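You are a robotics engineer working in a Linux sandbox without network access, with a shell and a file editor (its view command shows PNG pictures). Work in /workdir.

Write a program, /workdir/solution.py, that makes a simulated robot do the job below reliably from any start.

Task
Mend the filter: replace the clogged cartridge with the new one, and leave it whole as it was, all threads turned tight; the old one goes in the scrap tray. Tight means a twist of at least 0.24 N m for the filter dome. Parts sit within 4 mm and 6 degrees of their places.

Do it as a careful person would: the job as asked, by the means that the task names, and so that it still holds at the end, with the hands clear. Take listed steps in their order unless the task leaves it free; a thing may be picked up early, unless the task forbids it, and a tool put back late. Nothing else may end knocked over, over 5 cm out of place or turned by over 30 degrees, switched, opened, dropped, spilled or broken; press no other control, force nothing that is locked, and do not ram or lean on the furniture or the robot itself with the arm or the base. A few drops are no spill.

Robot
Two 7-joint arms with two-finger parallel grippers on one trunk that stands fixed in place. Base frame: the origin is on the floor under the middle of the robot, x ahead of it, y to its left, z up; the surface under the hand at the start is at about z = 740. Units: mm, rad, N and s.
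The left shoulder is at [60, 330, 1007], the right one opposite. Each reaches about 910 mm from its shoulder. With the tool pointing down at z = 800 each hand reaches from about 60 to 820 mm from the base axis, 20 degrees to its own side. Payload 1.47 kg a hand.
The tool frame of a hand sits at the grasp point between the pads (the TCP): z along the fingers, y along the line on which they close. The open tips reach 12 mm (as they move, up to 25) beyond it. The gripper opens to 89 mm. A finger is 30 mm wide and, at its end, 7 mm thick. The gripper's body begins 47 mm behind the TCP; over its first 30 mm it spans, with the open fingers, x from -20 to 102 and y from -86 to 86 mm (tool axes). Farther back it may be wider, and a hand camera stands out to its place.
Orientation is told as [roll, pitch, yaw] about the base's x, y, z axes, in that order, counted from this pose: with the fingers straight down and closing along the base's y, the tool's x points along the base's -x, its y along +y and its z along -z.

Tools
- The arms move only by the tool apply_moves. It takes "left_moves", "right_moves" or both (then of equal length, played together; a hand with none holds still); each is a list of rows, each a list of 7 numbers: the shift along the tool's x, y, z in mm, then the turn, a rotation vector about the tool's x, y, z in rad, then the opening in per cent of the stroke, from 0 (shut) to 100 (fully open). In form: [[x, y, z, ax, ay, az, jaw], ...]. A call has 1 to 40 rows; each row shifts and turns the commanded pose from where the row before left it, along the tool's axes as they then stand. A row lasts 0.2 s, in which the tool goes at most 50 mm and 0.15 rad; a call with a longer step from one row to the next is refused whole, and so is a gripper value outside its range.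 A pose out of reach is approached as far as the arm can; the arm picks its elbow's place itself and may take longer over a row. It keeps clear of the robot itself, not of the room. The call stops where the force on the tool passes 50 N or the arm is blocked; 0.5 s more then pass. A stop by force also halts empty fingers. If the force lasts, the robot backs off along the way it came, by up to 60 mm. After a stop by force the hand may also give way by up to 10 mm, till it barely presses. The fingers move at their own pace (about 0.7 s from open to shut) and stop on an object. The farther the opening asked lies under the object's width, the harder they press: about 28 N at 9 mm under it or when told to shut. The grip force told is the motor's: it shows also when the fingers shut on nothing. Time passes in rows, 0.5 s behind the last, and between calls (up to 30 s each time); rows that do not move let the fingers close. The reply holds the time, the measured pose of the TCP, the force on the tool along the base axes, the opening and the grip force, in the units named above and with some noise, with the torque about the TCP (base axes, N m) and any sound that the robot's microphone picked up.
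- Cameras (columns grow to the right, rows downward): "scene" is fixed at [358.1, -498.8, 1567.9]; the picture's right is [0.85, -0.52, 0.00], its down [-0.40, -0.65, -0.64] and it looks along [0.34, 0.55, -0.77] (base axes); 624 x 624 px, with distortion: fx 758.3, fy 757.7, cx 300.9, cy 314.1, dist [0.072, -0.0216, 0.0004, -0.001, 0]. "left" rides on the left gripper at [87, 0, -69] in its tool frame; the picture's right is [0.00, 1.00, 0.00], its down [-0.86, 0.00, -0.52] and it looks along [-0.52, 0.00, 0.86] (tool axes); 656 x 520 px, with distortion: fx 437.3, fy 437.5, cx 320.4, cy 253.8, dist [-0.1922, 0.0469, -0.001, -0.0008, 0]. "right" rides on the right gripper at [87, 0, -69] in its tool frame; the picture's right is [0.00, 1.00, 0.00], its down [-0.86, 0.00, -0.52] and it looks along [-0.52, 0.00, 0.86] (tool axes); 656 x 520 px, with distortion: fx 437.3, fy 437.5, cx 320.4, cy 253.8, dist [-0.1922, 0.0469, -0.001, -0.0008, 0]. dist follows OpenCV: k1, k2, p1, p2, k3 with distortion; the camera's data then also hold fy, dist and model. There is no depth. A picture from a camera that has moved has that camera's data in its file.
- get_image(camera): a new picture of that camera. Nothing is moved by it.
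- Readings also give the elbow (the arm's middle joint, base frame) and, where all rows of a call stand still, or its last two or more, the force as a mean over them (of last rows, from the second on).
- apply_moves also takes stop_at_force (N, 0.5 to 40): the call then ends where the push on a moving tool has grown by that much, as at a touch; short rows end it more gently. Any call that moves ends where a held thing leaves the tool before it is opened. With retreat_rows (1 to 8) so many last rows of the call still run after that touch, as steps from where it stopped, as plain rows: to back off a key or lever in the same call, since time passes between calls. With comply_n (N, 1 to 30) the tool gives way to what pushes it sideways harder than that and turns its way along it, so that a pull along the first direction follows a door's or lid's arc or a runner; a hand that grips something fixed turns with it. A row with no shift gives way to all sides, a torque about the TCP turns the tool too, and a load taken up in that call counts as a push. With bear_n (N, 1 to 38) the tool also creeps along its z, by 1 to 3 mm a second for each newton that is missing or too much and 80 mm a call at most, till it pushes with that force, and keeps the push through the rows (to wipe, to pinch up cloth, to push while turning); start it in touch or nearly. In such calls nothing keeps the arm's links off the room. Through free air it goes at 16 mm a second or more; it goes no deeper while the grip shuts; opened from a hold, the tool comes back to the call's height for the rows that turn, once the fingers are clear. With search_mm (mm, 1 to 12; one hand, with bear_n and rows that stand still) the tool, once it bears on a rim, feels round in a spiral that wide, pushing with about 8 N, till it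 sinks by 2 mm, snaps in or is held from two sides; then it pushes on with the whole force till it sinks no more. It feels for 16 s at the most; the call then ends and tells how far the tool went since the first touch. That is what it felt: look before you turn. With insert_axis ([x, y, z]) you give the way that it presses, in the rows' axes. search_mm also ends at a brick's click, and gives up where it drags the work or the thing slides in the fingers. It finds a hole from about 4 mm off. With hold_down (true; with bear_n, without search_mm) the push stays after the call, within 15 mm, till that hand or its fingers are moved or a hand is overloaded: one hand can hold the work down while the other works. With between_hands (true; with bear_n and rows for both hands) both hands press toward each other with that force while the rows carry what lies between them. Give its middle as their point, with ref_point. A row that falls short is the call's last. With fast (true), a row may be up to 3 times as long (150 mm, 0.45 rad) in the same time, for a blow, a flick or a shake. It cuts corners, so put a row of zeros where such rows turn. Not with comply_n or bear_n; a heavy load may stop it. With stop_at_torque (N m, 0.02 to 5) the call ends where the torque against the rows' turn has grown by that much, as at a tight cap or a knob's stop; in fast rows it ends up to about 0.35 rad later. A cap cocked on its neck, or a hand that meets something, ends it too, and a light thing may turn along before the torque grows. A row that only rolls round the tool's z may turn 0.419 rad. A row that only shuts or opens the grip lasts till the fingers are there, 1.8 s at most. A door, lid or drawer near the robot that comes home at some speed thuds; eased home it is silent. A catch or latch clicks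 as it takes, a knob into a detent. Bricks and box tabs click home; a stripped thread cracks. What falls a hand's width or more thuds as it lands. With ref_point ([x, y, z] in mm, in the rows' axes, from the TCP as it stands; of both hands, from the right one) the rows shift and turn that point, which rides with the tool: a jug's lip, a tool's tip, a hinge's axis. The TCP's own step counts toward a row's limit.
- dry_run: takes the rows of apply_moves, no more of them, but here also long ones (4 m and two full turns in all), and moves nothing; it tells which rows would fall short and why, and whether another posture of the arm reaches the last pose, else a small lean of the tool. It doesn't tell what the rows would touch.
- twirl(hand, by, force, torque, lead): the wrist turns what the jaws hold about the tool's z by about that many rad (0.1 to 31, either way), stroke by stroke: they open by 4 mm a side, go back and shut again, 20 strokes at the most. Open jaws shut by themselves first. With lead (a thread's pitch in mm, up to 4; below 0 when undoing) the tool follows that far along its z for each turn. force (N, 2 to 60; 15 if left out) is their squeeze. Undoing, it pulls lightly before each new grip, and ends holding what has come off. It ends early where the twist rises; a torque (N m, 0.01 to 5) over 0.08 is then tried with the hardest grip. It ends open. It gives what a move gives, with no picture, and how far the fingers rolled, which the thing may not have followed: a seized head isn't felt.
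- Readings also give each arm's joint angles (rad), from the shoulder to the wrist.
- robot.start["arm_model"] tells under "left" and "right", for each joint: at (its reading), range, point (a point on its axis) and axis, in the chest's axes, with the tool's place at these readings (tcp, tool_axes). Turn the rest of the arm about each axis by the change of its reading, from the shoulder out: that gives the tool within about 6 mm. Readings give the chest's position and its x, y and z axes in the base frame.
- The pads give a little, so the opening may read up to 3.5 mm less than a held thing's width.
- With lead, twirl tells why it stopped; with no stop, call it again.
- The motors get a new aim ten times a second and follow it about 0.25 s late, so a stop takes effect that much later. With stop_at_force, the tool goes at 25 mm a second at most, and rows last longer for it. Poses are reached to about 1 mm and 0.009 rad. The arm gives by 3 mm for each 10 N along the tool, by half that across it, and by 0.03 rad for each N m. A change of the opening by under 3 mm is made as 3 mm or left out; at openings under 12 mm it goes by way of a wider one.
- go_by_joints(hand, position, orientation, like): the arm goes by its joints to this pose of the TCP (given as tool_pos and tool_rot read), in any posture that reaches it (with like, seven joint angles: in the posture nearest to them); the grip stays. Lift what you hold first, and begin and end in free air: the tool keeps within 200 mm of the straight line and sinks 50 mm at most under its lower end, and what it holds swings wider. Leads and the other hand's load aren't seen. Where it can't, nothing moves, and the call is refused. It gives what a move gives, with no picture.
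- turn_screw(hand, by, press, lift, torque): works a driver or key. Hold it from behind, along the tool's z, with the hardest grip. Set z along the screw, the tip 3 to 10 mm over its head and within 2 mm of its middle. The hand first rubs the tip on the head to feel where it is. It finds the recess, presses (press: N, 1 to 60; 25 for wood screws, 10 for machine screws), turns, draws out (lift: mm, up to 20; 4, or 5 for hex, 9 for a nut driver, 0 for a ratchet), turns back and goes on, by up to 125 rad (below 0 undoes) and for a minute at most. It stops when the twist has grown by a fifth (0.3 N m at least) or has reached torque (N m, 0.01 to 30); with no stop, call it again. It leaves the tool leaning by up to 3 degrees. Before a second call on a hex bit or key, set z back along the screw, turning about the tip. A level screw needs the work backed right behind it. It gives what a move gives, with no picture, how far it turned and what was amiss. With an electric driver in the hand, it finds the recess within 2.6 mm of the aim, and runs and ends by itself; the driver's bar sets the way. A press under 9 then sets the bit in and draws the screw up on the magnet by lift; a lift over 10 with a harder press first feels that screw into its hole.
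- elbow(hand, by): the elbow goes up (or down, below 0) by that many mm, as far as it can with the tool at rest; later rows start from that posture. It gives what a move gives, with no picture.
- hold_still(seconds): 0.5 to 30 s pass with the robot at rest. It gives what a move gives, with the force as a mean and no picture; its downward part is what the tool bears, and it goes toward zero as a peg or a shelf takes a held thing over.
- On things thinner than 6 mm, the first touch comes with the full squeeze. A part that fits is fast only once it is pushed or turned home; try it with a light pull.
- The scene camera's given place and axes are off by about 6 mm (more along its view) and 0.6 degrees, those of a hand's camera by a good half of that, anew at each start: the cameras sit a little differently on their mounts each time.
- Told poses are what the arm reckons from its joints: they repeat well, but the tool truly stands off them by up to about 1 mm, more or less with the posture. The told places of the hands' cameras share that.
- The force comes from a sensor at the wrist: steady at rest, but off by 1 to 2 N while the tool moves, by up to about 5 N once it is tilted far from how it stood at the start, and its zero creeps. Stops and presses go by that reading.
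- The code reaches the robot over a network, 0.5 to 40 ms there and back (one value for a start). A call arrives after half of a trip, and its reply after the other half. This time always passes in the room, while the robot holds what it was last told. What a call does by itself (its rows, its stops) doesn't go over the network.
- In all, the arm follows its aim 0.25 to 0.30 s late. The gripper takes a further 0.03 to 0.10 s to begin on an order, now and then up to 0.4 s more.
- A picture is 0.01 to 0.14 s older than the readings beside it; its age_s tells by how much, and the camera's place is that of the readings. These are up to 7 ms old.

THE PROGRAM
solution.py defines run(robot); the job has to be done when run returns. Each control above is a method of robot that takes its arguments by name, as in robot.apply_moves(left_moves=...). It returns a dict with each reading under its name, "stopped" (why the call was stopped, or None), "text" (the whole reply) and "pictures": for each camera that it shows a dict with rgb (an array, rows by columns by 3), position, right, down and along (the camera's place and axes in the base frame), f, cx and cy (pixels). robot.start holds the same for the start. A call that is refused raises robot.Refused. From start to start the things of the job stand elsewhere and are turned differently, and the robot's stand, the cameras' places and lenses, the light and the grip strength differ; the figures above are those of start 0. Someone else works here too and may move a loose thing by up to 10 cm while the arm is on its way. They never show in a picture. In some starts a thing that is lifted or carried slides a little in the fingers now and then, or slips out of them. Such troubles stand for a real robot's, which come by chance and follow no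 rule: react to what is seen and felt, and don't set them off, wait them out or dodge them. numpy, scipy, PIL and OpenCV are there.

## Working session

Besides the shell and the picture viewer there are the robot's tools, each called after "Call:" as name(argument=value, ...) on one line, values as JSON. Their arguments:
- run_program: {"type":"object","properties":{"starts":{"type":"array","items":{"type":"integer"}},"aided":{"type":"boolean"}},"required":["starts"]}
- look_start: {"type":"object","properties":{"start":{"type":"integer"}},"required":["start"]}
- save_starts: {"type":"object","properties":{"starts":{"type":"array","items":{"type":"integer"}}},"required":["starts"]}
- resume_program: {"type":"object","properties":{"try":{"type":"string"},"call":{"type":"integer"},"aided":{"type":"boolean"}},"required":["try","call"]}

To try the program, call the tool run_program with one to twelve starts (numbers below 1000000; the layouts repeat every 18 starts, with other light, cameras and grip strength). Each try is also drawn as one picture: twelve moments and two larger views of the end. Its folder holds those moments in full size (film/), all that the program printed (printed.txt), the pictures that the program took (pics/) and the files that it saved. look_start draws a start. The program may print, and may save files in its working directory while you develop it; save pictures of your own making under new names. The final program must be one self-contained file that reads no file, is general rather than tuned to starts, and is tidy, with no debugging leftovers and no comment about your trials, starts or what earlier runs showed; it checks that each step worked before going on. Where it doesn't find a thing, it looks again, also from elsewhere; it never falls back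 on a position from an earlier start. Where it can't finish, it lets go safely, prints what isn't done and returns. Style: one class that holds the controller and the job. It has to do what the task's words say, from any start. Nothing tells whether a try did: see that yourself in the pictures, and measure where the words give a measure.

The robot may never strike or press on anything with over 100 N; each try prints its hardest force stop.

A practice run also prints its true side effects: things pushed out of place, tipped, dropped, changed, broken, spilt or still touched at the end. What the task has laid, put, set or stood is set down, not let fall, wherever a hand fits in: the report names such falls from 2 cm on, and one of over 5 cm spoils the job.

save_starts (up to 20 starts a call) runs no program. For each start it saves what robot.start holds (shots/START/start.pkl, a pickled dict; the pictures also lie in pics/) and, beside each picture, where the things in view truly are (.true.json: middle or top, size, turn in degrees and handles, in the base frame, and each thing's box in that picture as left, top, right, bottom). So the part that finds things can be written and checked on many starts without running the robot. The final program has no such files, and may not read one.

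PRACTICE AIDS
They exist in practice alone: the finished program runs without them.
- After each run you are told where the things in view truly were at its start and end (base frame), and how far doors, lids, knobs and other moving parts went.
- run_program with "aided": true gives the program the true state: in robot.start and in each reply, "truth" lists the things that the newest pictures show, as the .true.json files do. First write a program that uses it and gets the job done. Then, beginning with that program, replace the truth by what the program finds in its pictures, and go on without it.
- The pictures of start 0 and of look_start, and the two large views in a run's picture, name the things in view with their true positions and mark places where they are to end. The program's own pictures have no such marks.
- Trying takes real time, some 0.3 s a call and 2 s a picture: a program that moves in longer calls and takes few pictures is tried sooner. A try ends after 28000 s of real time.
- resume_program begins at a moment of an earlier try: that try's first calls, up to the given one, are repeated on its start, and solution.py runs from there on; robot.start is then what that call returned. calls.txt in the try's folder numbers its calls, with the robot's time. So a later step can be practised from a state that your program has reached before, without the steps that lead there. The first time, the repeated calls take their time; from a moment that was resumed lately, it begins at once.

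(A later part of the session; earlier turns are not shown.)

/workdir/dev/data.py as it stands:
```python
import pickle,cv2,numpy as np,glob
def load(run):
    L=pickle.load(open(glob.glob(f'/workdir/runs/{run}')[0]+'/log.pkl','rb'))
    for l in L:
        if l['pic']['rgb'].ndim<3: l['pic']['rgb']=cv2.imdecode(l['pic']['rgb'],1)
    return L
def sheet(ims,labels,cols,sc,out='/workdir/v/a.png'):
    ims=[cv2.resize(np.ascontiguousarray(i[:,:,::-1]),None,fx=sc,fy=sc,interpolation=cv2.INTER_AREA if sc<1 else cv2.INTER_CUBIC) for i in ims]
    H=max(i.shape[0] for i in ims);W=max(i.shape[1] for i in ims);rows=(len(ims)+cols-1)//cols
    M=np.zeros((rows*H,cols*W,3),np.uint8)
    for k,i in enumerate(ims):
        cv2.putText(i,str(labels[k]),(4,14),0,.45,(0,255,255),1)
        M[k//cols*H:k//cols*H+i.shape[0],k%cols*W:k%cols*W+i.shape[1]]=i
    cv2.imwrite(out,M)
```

View /workdir/v/a.png

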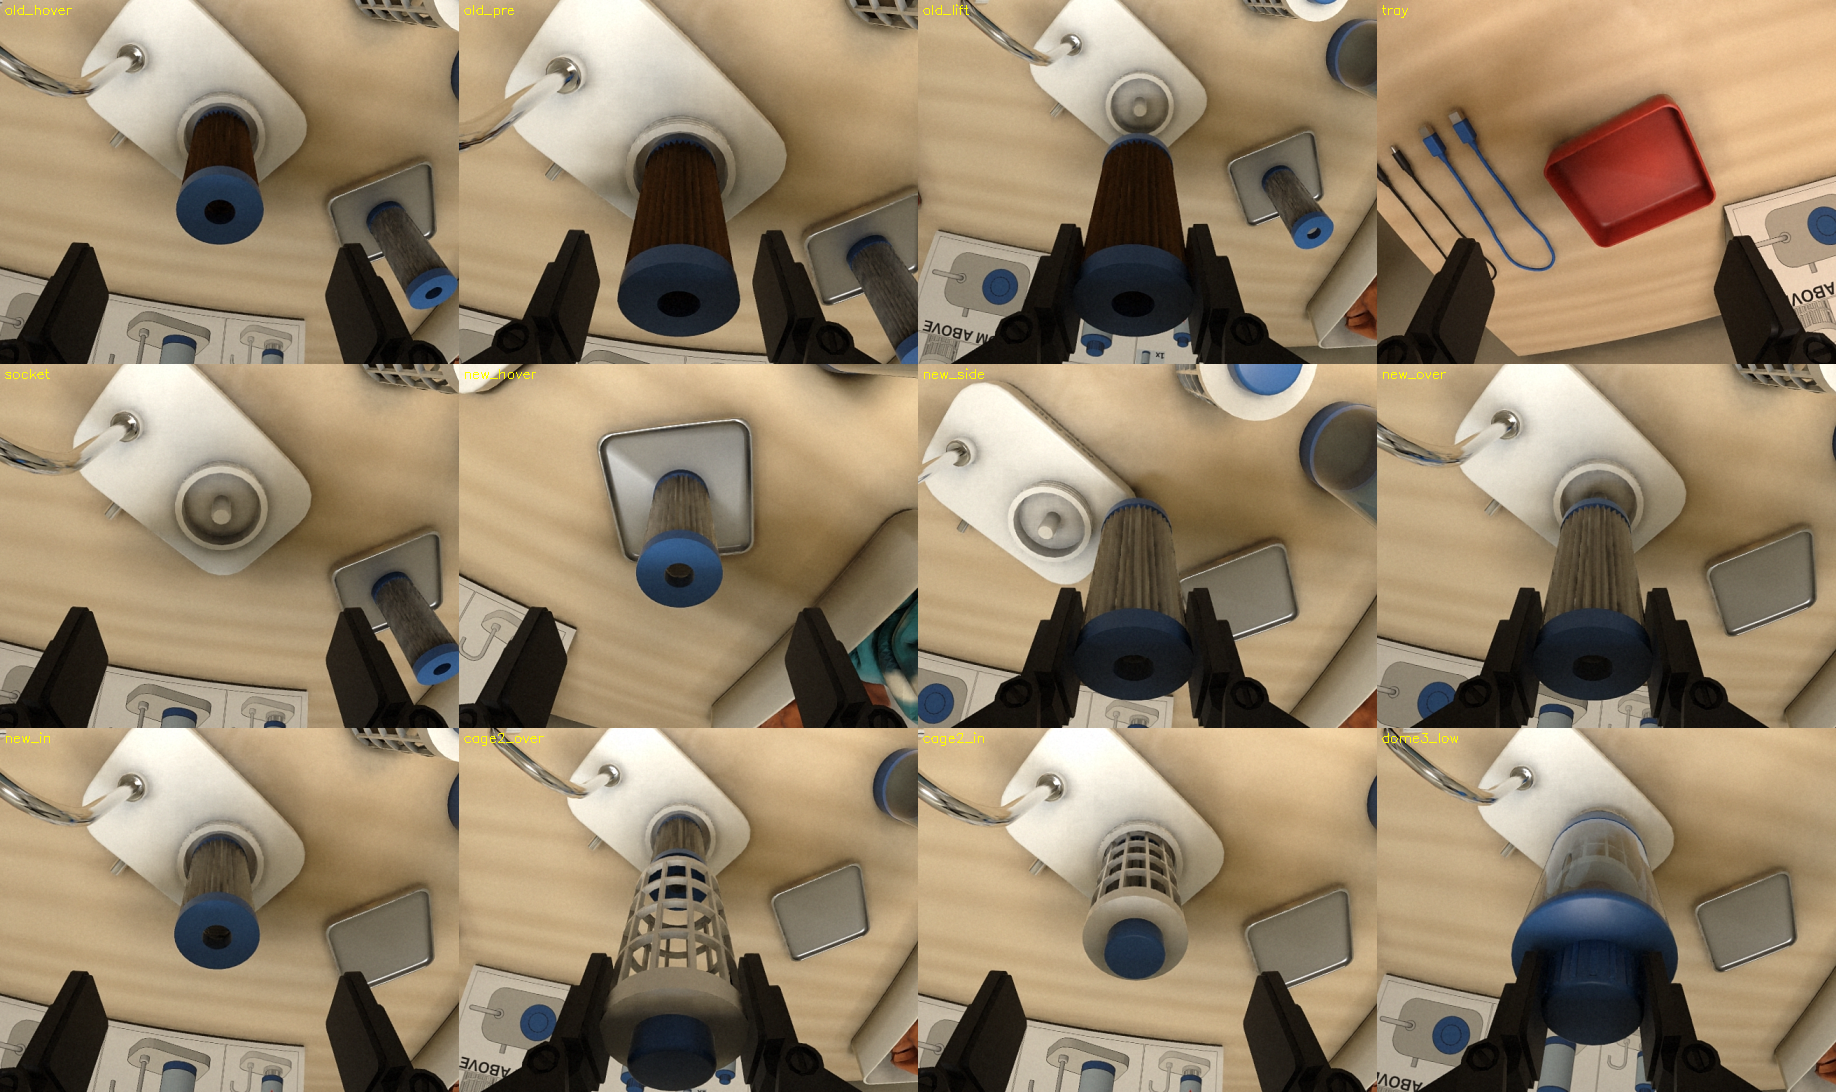

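View /workdir/v/b.png

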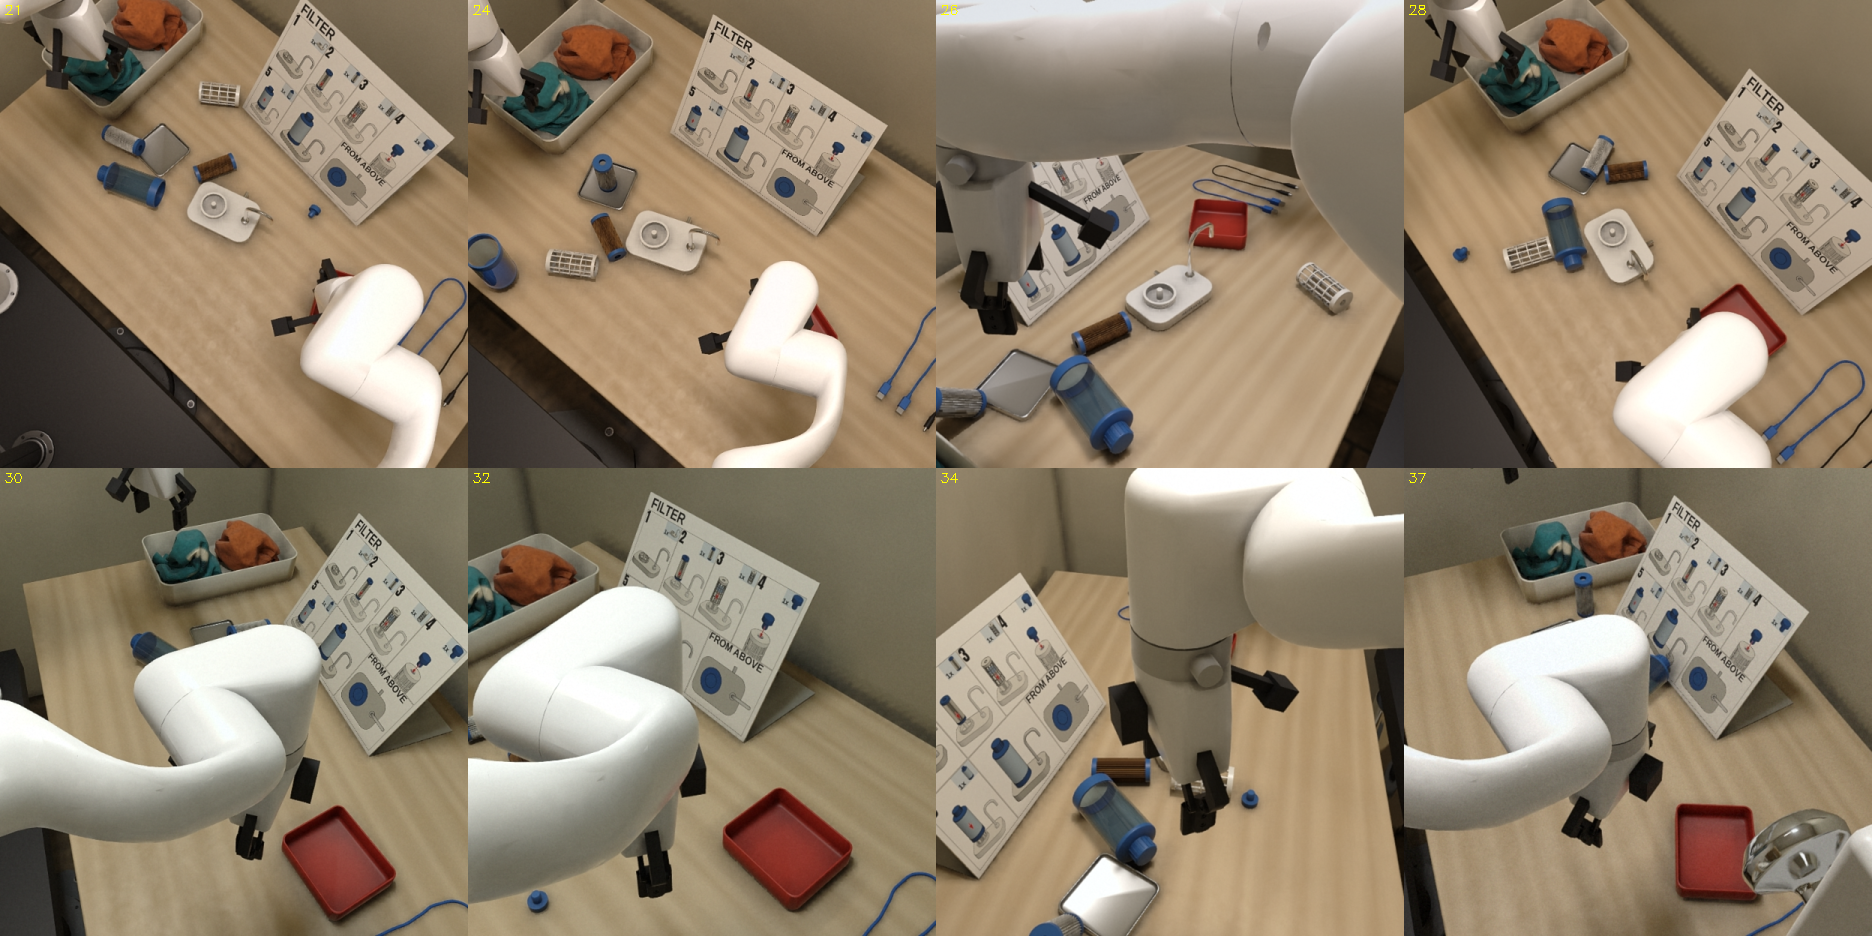

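```bash
cd /workdir/dev && python3 -c "
from data import *
ims=[];lab=[]
for s,tags in [(28,['dome','cage','new','stopper']),(34,['cage','stopper']),(30,['stopper','dome'])]:
    L=load(f'012_start{s}')
    for t in tags:
        ls=[l for l in L if l['tag'].startswith('close') and t in l['tag']]
        for l in (ls if t in('dome','cage') else ls[:1]): ims.append(l['pic']['rgb']);lab.append(str(s)+l['tag'])
sheet(ims[:12],lab,4,.7)
"
```

```text
(no output)
```

View /workdir/v/a.png

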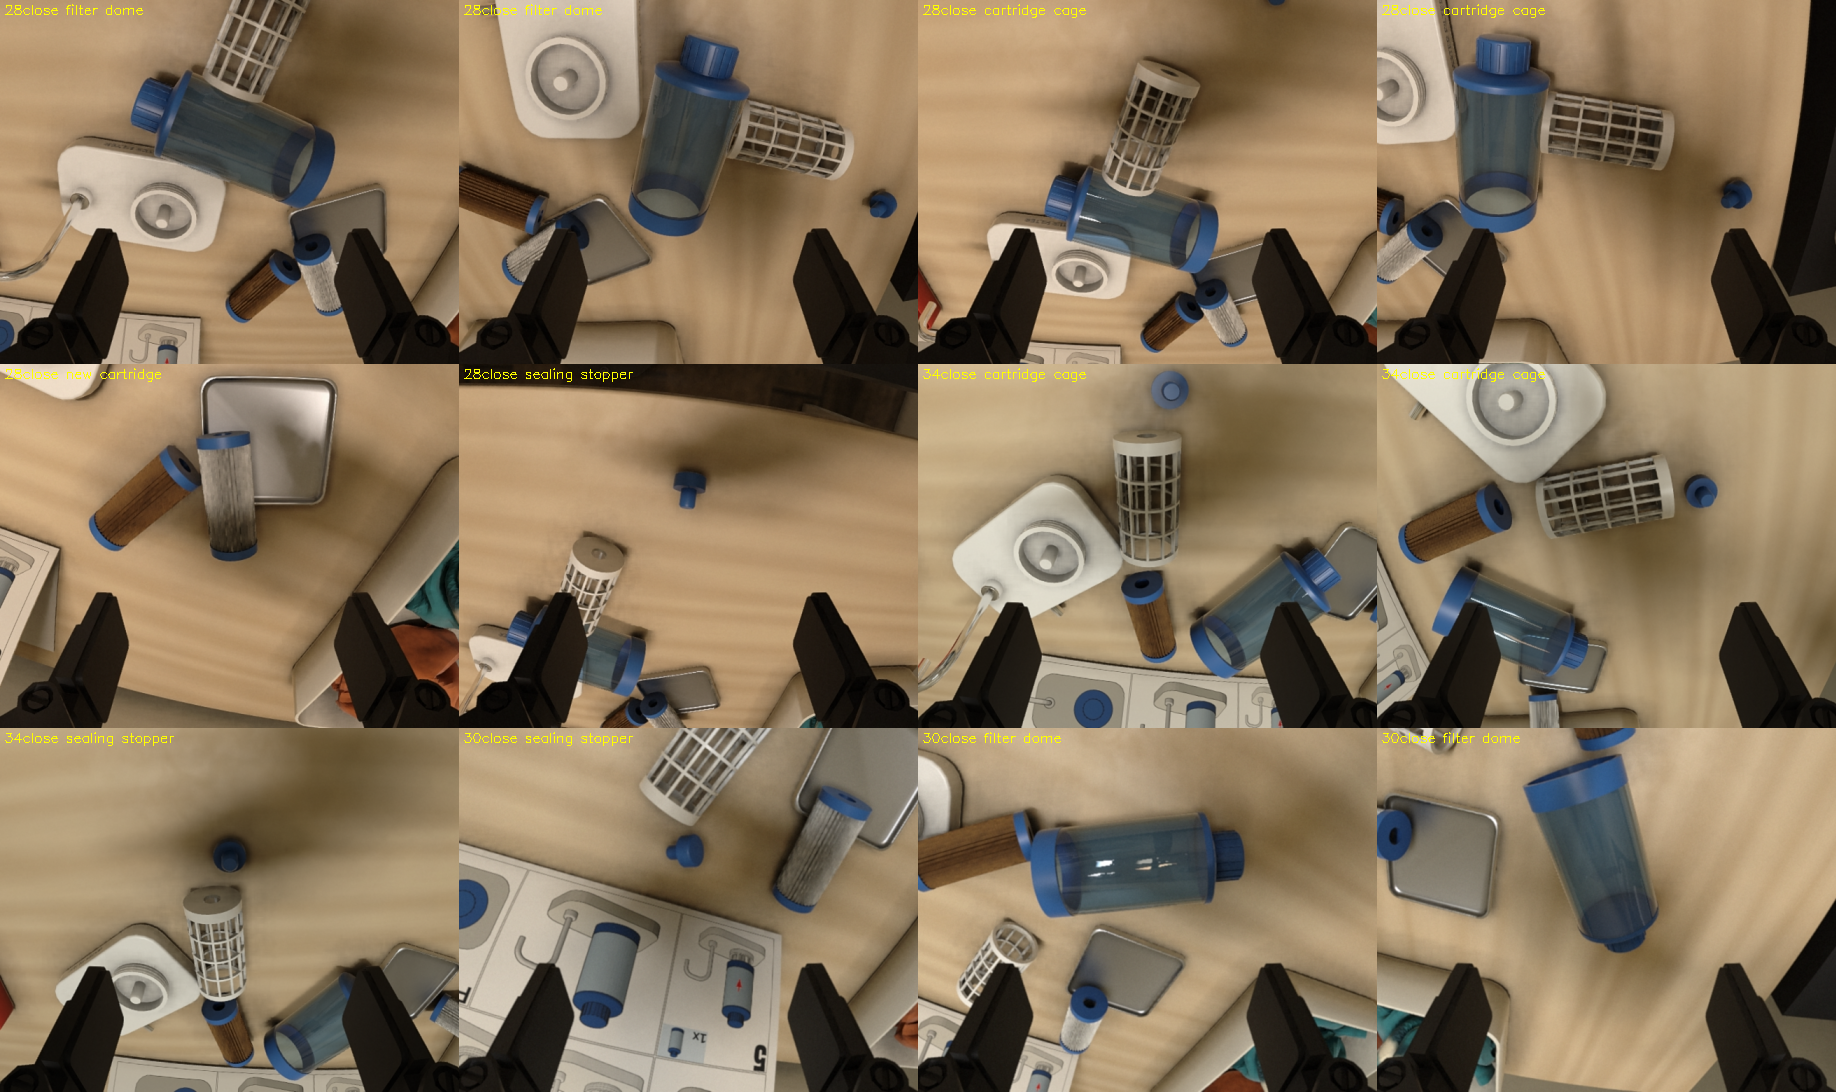

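```bash
cd /workdir/dev && python3 -c "
from data import *
def g(s,t,k): return [l for l in load(f'012_start{s}') if l['tag'].startswith('close') and t in l['tag']][k]['pic']['rgb']
L=load('010_start2')
ims=[g(30,'dome',0)[70:330,150:480],g(28,'cage',1)[30:290,110:440],g(34,'cage',0)[10:270,170:500],g(28,'stopper',0)[120:250,245:410].repeat(2,0).repeat(2,1),L[31]['pic']['rgb'][80:340,150:480],L[4]['pic']['rgb'][90:350,100:430]]
sheet(ims,range(6),3,1.9)
"
```

```text
(no output)
```

View /workdir/v/a.png

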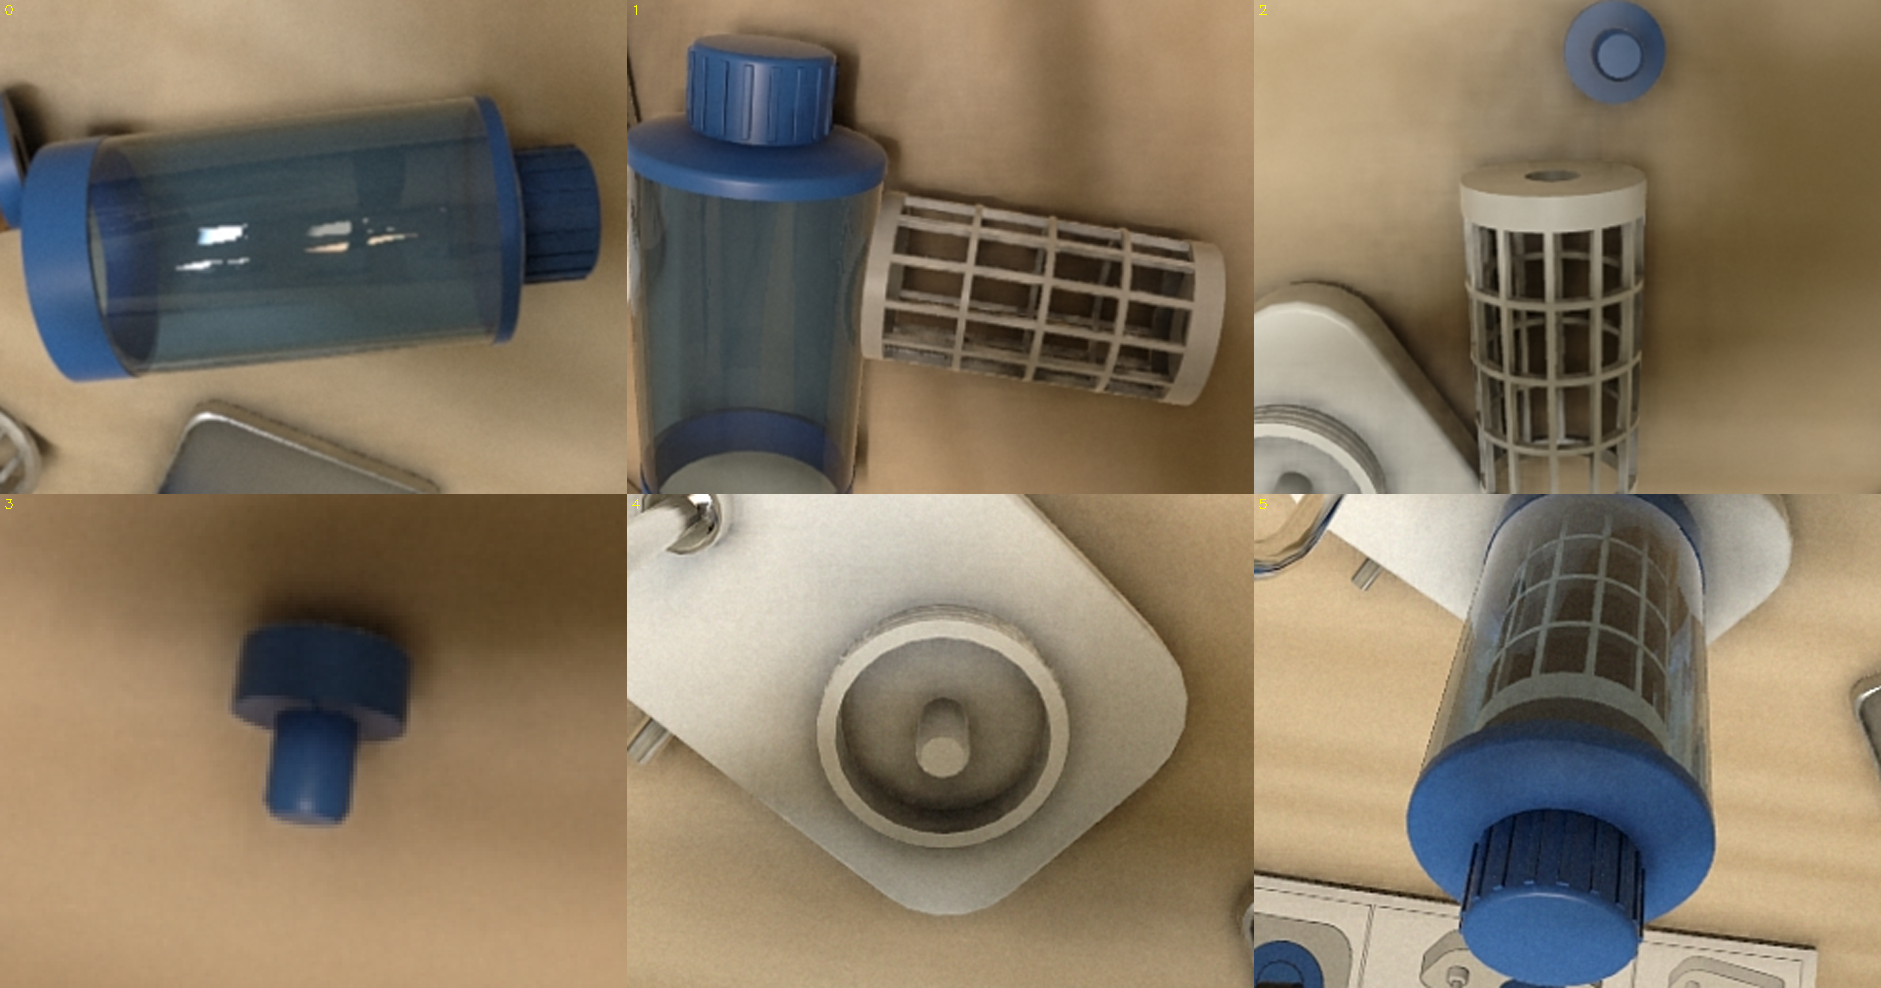

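```bash
cd /workdir/dev && cat > col.py <<'E'
from data import *
import sys
ims=[];lab=[]
for run,i in [('012_start28',12),('012_start34',14),('012_start21',15),('010_start5',0),('010_start7',13),('010_start17',12)]:
    L=load(run); l=L[i]; rgb=cv2.GaussianBlur(l['pic']['rgb'].astype('f4'),(0,0),1.2)+6
    lg=np.log(rgb); u=lg[...,0]-lg[...,2]; v=lg[...,0]-lg[...,1]
    m=rgb.sum(2)>200
    u0,v0=np.median(u[m]),np.median(v[m]); print(run,l['tag'],u0,v0)
    cm=lambda a,lo,hi: cv2.applyColorMap(np.clip((a-lo)/(hi-lo)*255,0,255).astype('u1'),cv2.COLORMAP_TURBO)[:,:,::-1]
    e=cv2.cornerMinEigenVal(np.log(rgb.mean(2)+20),25)
    ims+=[l['pic']['rgb'],cm(u-u0,-1.2,.8),cm(v-v0,-.5,.5),cm(np.sqrt(np.abs(e)),0,.06)];lab+=[run,'u','v','eig']
sheet(ims,lab,8,.36)
E
python3 col.py
```

```text
012_start28 old_hover 0.4532299 0.18165636
012_start34 dropped 0.35691977 0.119876385
012_start21 new_hover 0.4807682 0.1955545
010_start5 survey 0.3572812 0.12936878
010_start7 cage_pre 0.3888836 0.13441133
010_start17 cage_hover 0.49306583 0.19098854
```

View /workdir/v/a.png

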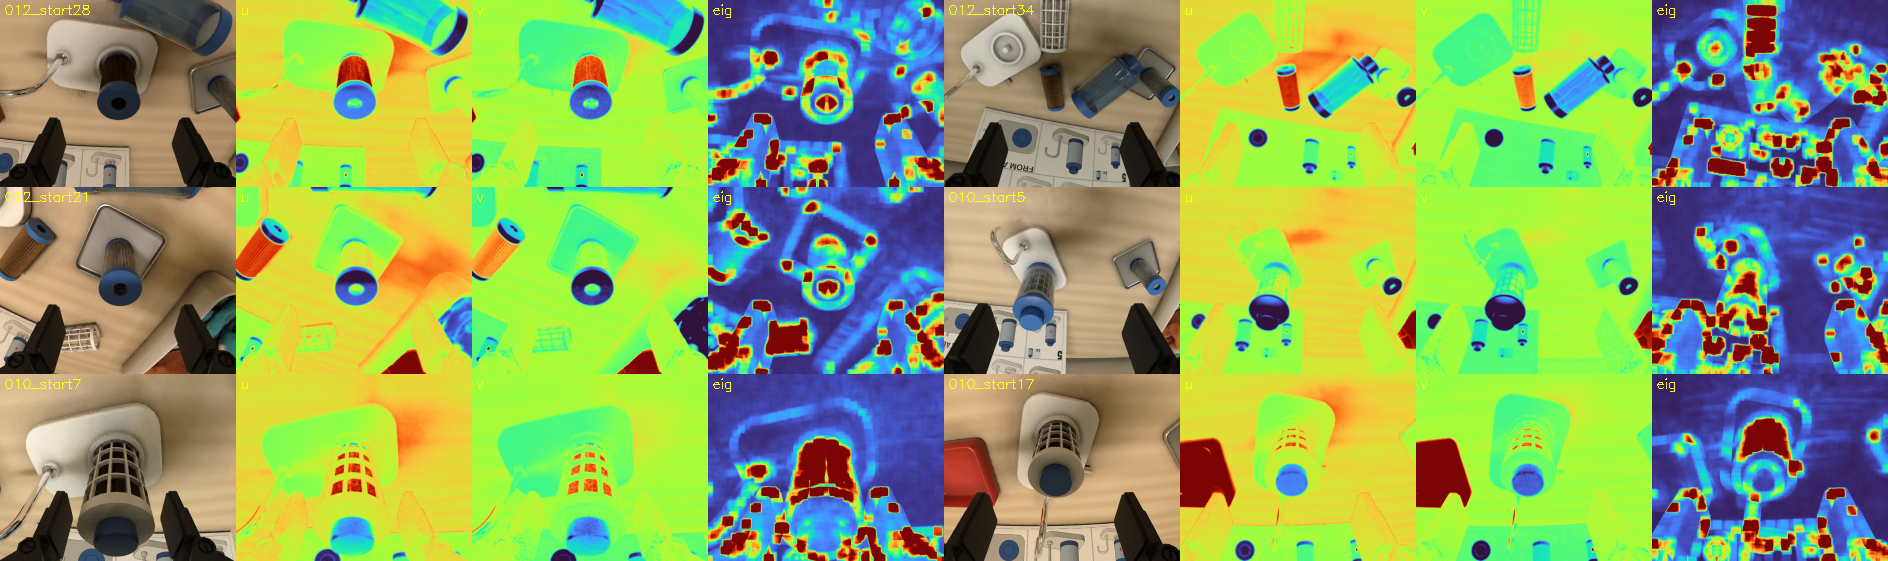

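```bash
cd /workdir/dev && cat > rect.py <<'E'
from data import *
def proj(p,P):
    d=P-p['position']; x=d@p['right']; y=d@p['down']; z=d@p['along']
    x=x/z;y=y/z;r=x*x+y*y;k1,k2,p1,p2,k3=p['dist']
    g=1+r*(k1+r*(k2+r*k3))
    return np.stack([p['f']*(x*g+2*p1*x*y+p2*(r+2*x*x))+p['cx'],p['fy']*(y*g+p1*(r+2*y*y)+2*p2*x*y)+p['cy']],-1)
ims=[]
def rect(l,c,yaw,z,rx=(-80,180),ry=(-100,100)):
    a=np.radians(yaw); X,Y=np.meshgrid(np.arange(*rx,.5),np.arange(ry[1],ry[0],-.5))
    P=np.stack([c[0]+X*np.cos(a)-Y*np.sin(a),c[1]+X*np.sin(a)+Y*np.cos(a),0*X+z],-1)
    uv=proj(l['pic'],P).astype('f4'); im=cv2.remap(l['pic']['rgb'],uv[...,0],uv[...,1],cv2.INTER_CUBIC)
    for x in range(rx[0],rx[1],20):
        for y in range(ry[0],ry[1],20): cv2.circle(im,(2*(x-rx[0]),2*(ry[1]-y)),3 if x==y==0 else 1,(255,0,0),-1)
    return im
for run in ['010_start2','010_start7','010_start13']:
    L=load(run); l=[l for l in L if l['tag']=='socket'][0]
    ax=[l for l in L if l['tag']=='old_hover'][0]['truth']['clogged cartridge']['centre']
    ims.append(rect(l,ax,l['truth']['water filter']['yaw'],764))
for run in ['010_start2','010_start7','010_start13']:
    L=load(run); l=[l for l in L if l['tag']=='tray'][0]; t=l['truth']['scrap']; print(t)
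    ims.append(rect(l,t['top'],t['yaw'],780,(-120,140)))
sheet(ims,range(6),3,1.2)
E
python3 rect.py
```

```text
Traceback (most recent call last):
  File "/workdir/dev/rect.py", line 17, in <module>
    ax=[l for l in L if l['tag']=='old_hover'][0]['truth']['clogged cartridge']['centre']
       ~~~~~~~~~~~~~~~~~~~~~~~~~~~~~~~~~~~~~~~^^^
IndexError: list index out of range
```

View /workdir/v/a.png

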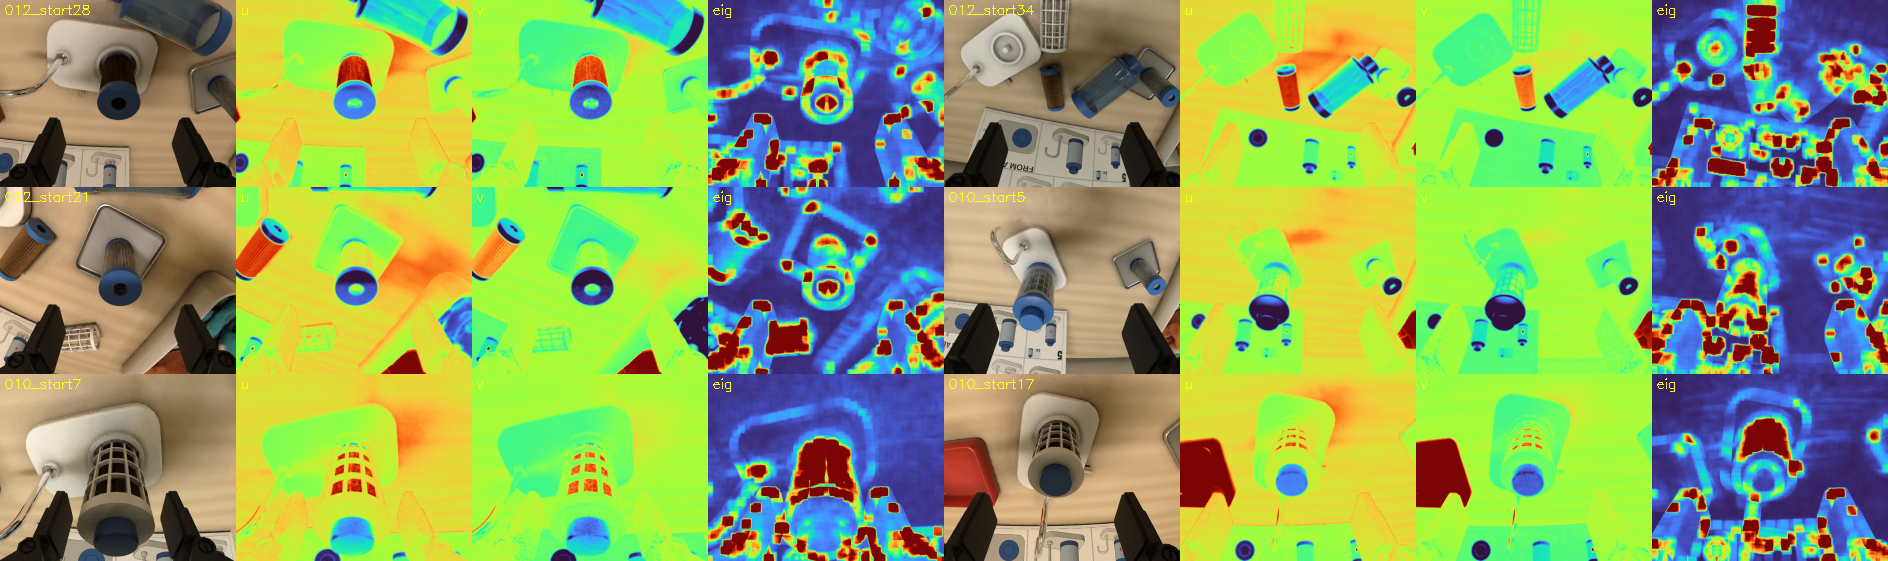

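```bash
cd /workdir/dev && sed -i "s/l\['tag'\]=='old_hover'/l['tag']=='cage_hover'/; s/\['clogged cartridge'\]/['cartridge cage']/" rect.py && python3 rect.py
```

```text
{'name': 'scrap', 'top': [729.0, -235.0, 744.0], 'size': [144.0, 124.0], 'yaw': -82.0}
{'name': 'scrap', 'top': [573.0, -300.0, 744.0], 'size': [144.0, 124.0], 'yaw': -92.0}
{'name': 'scrap', 'top': [627.0, -145.0, 744.0], 'size': [144.0, 124.0], 'yaw': -97.0}
```

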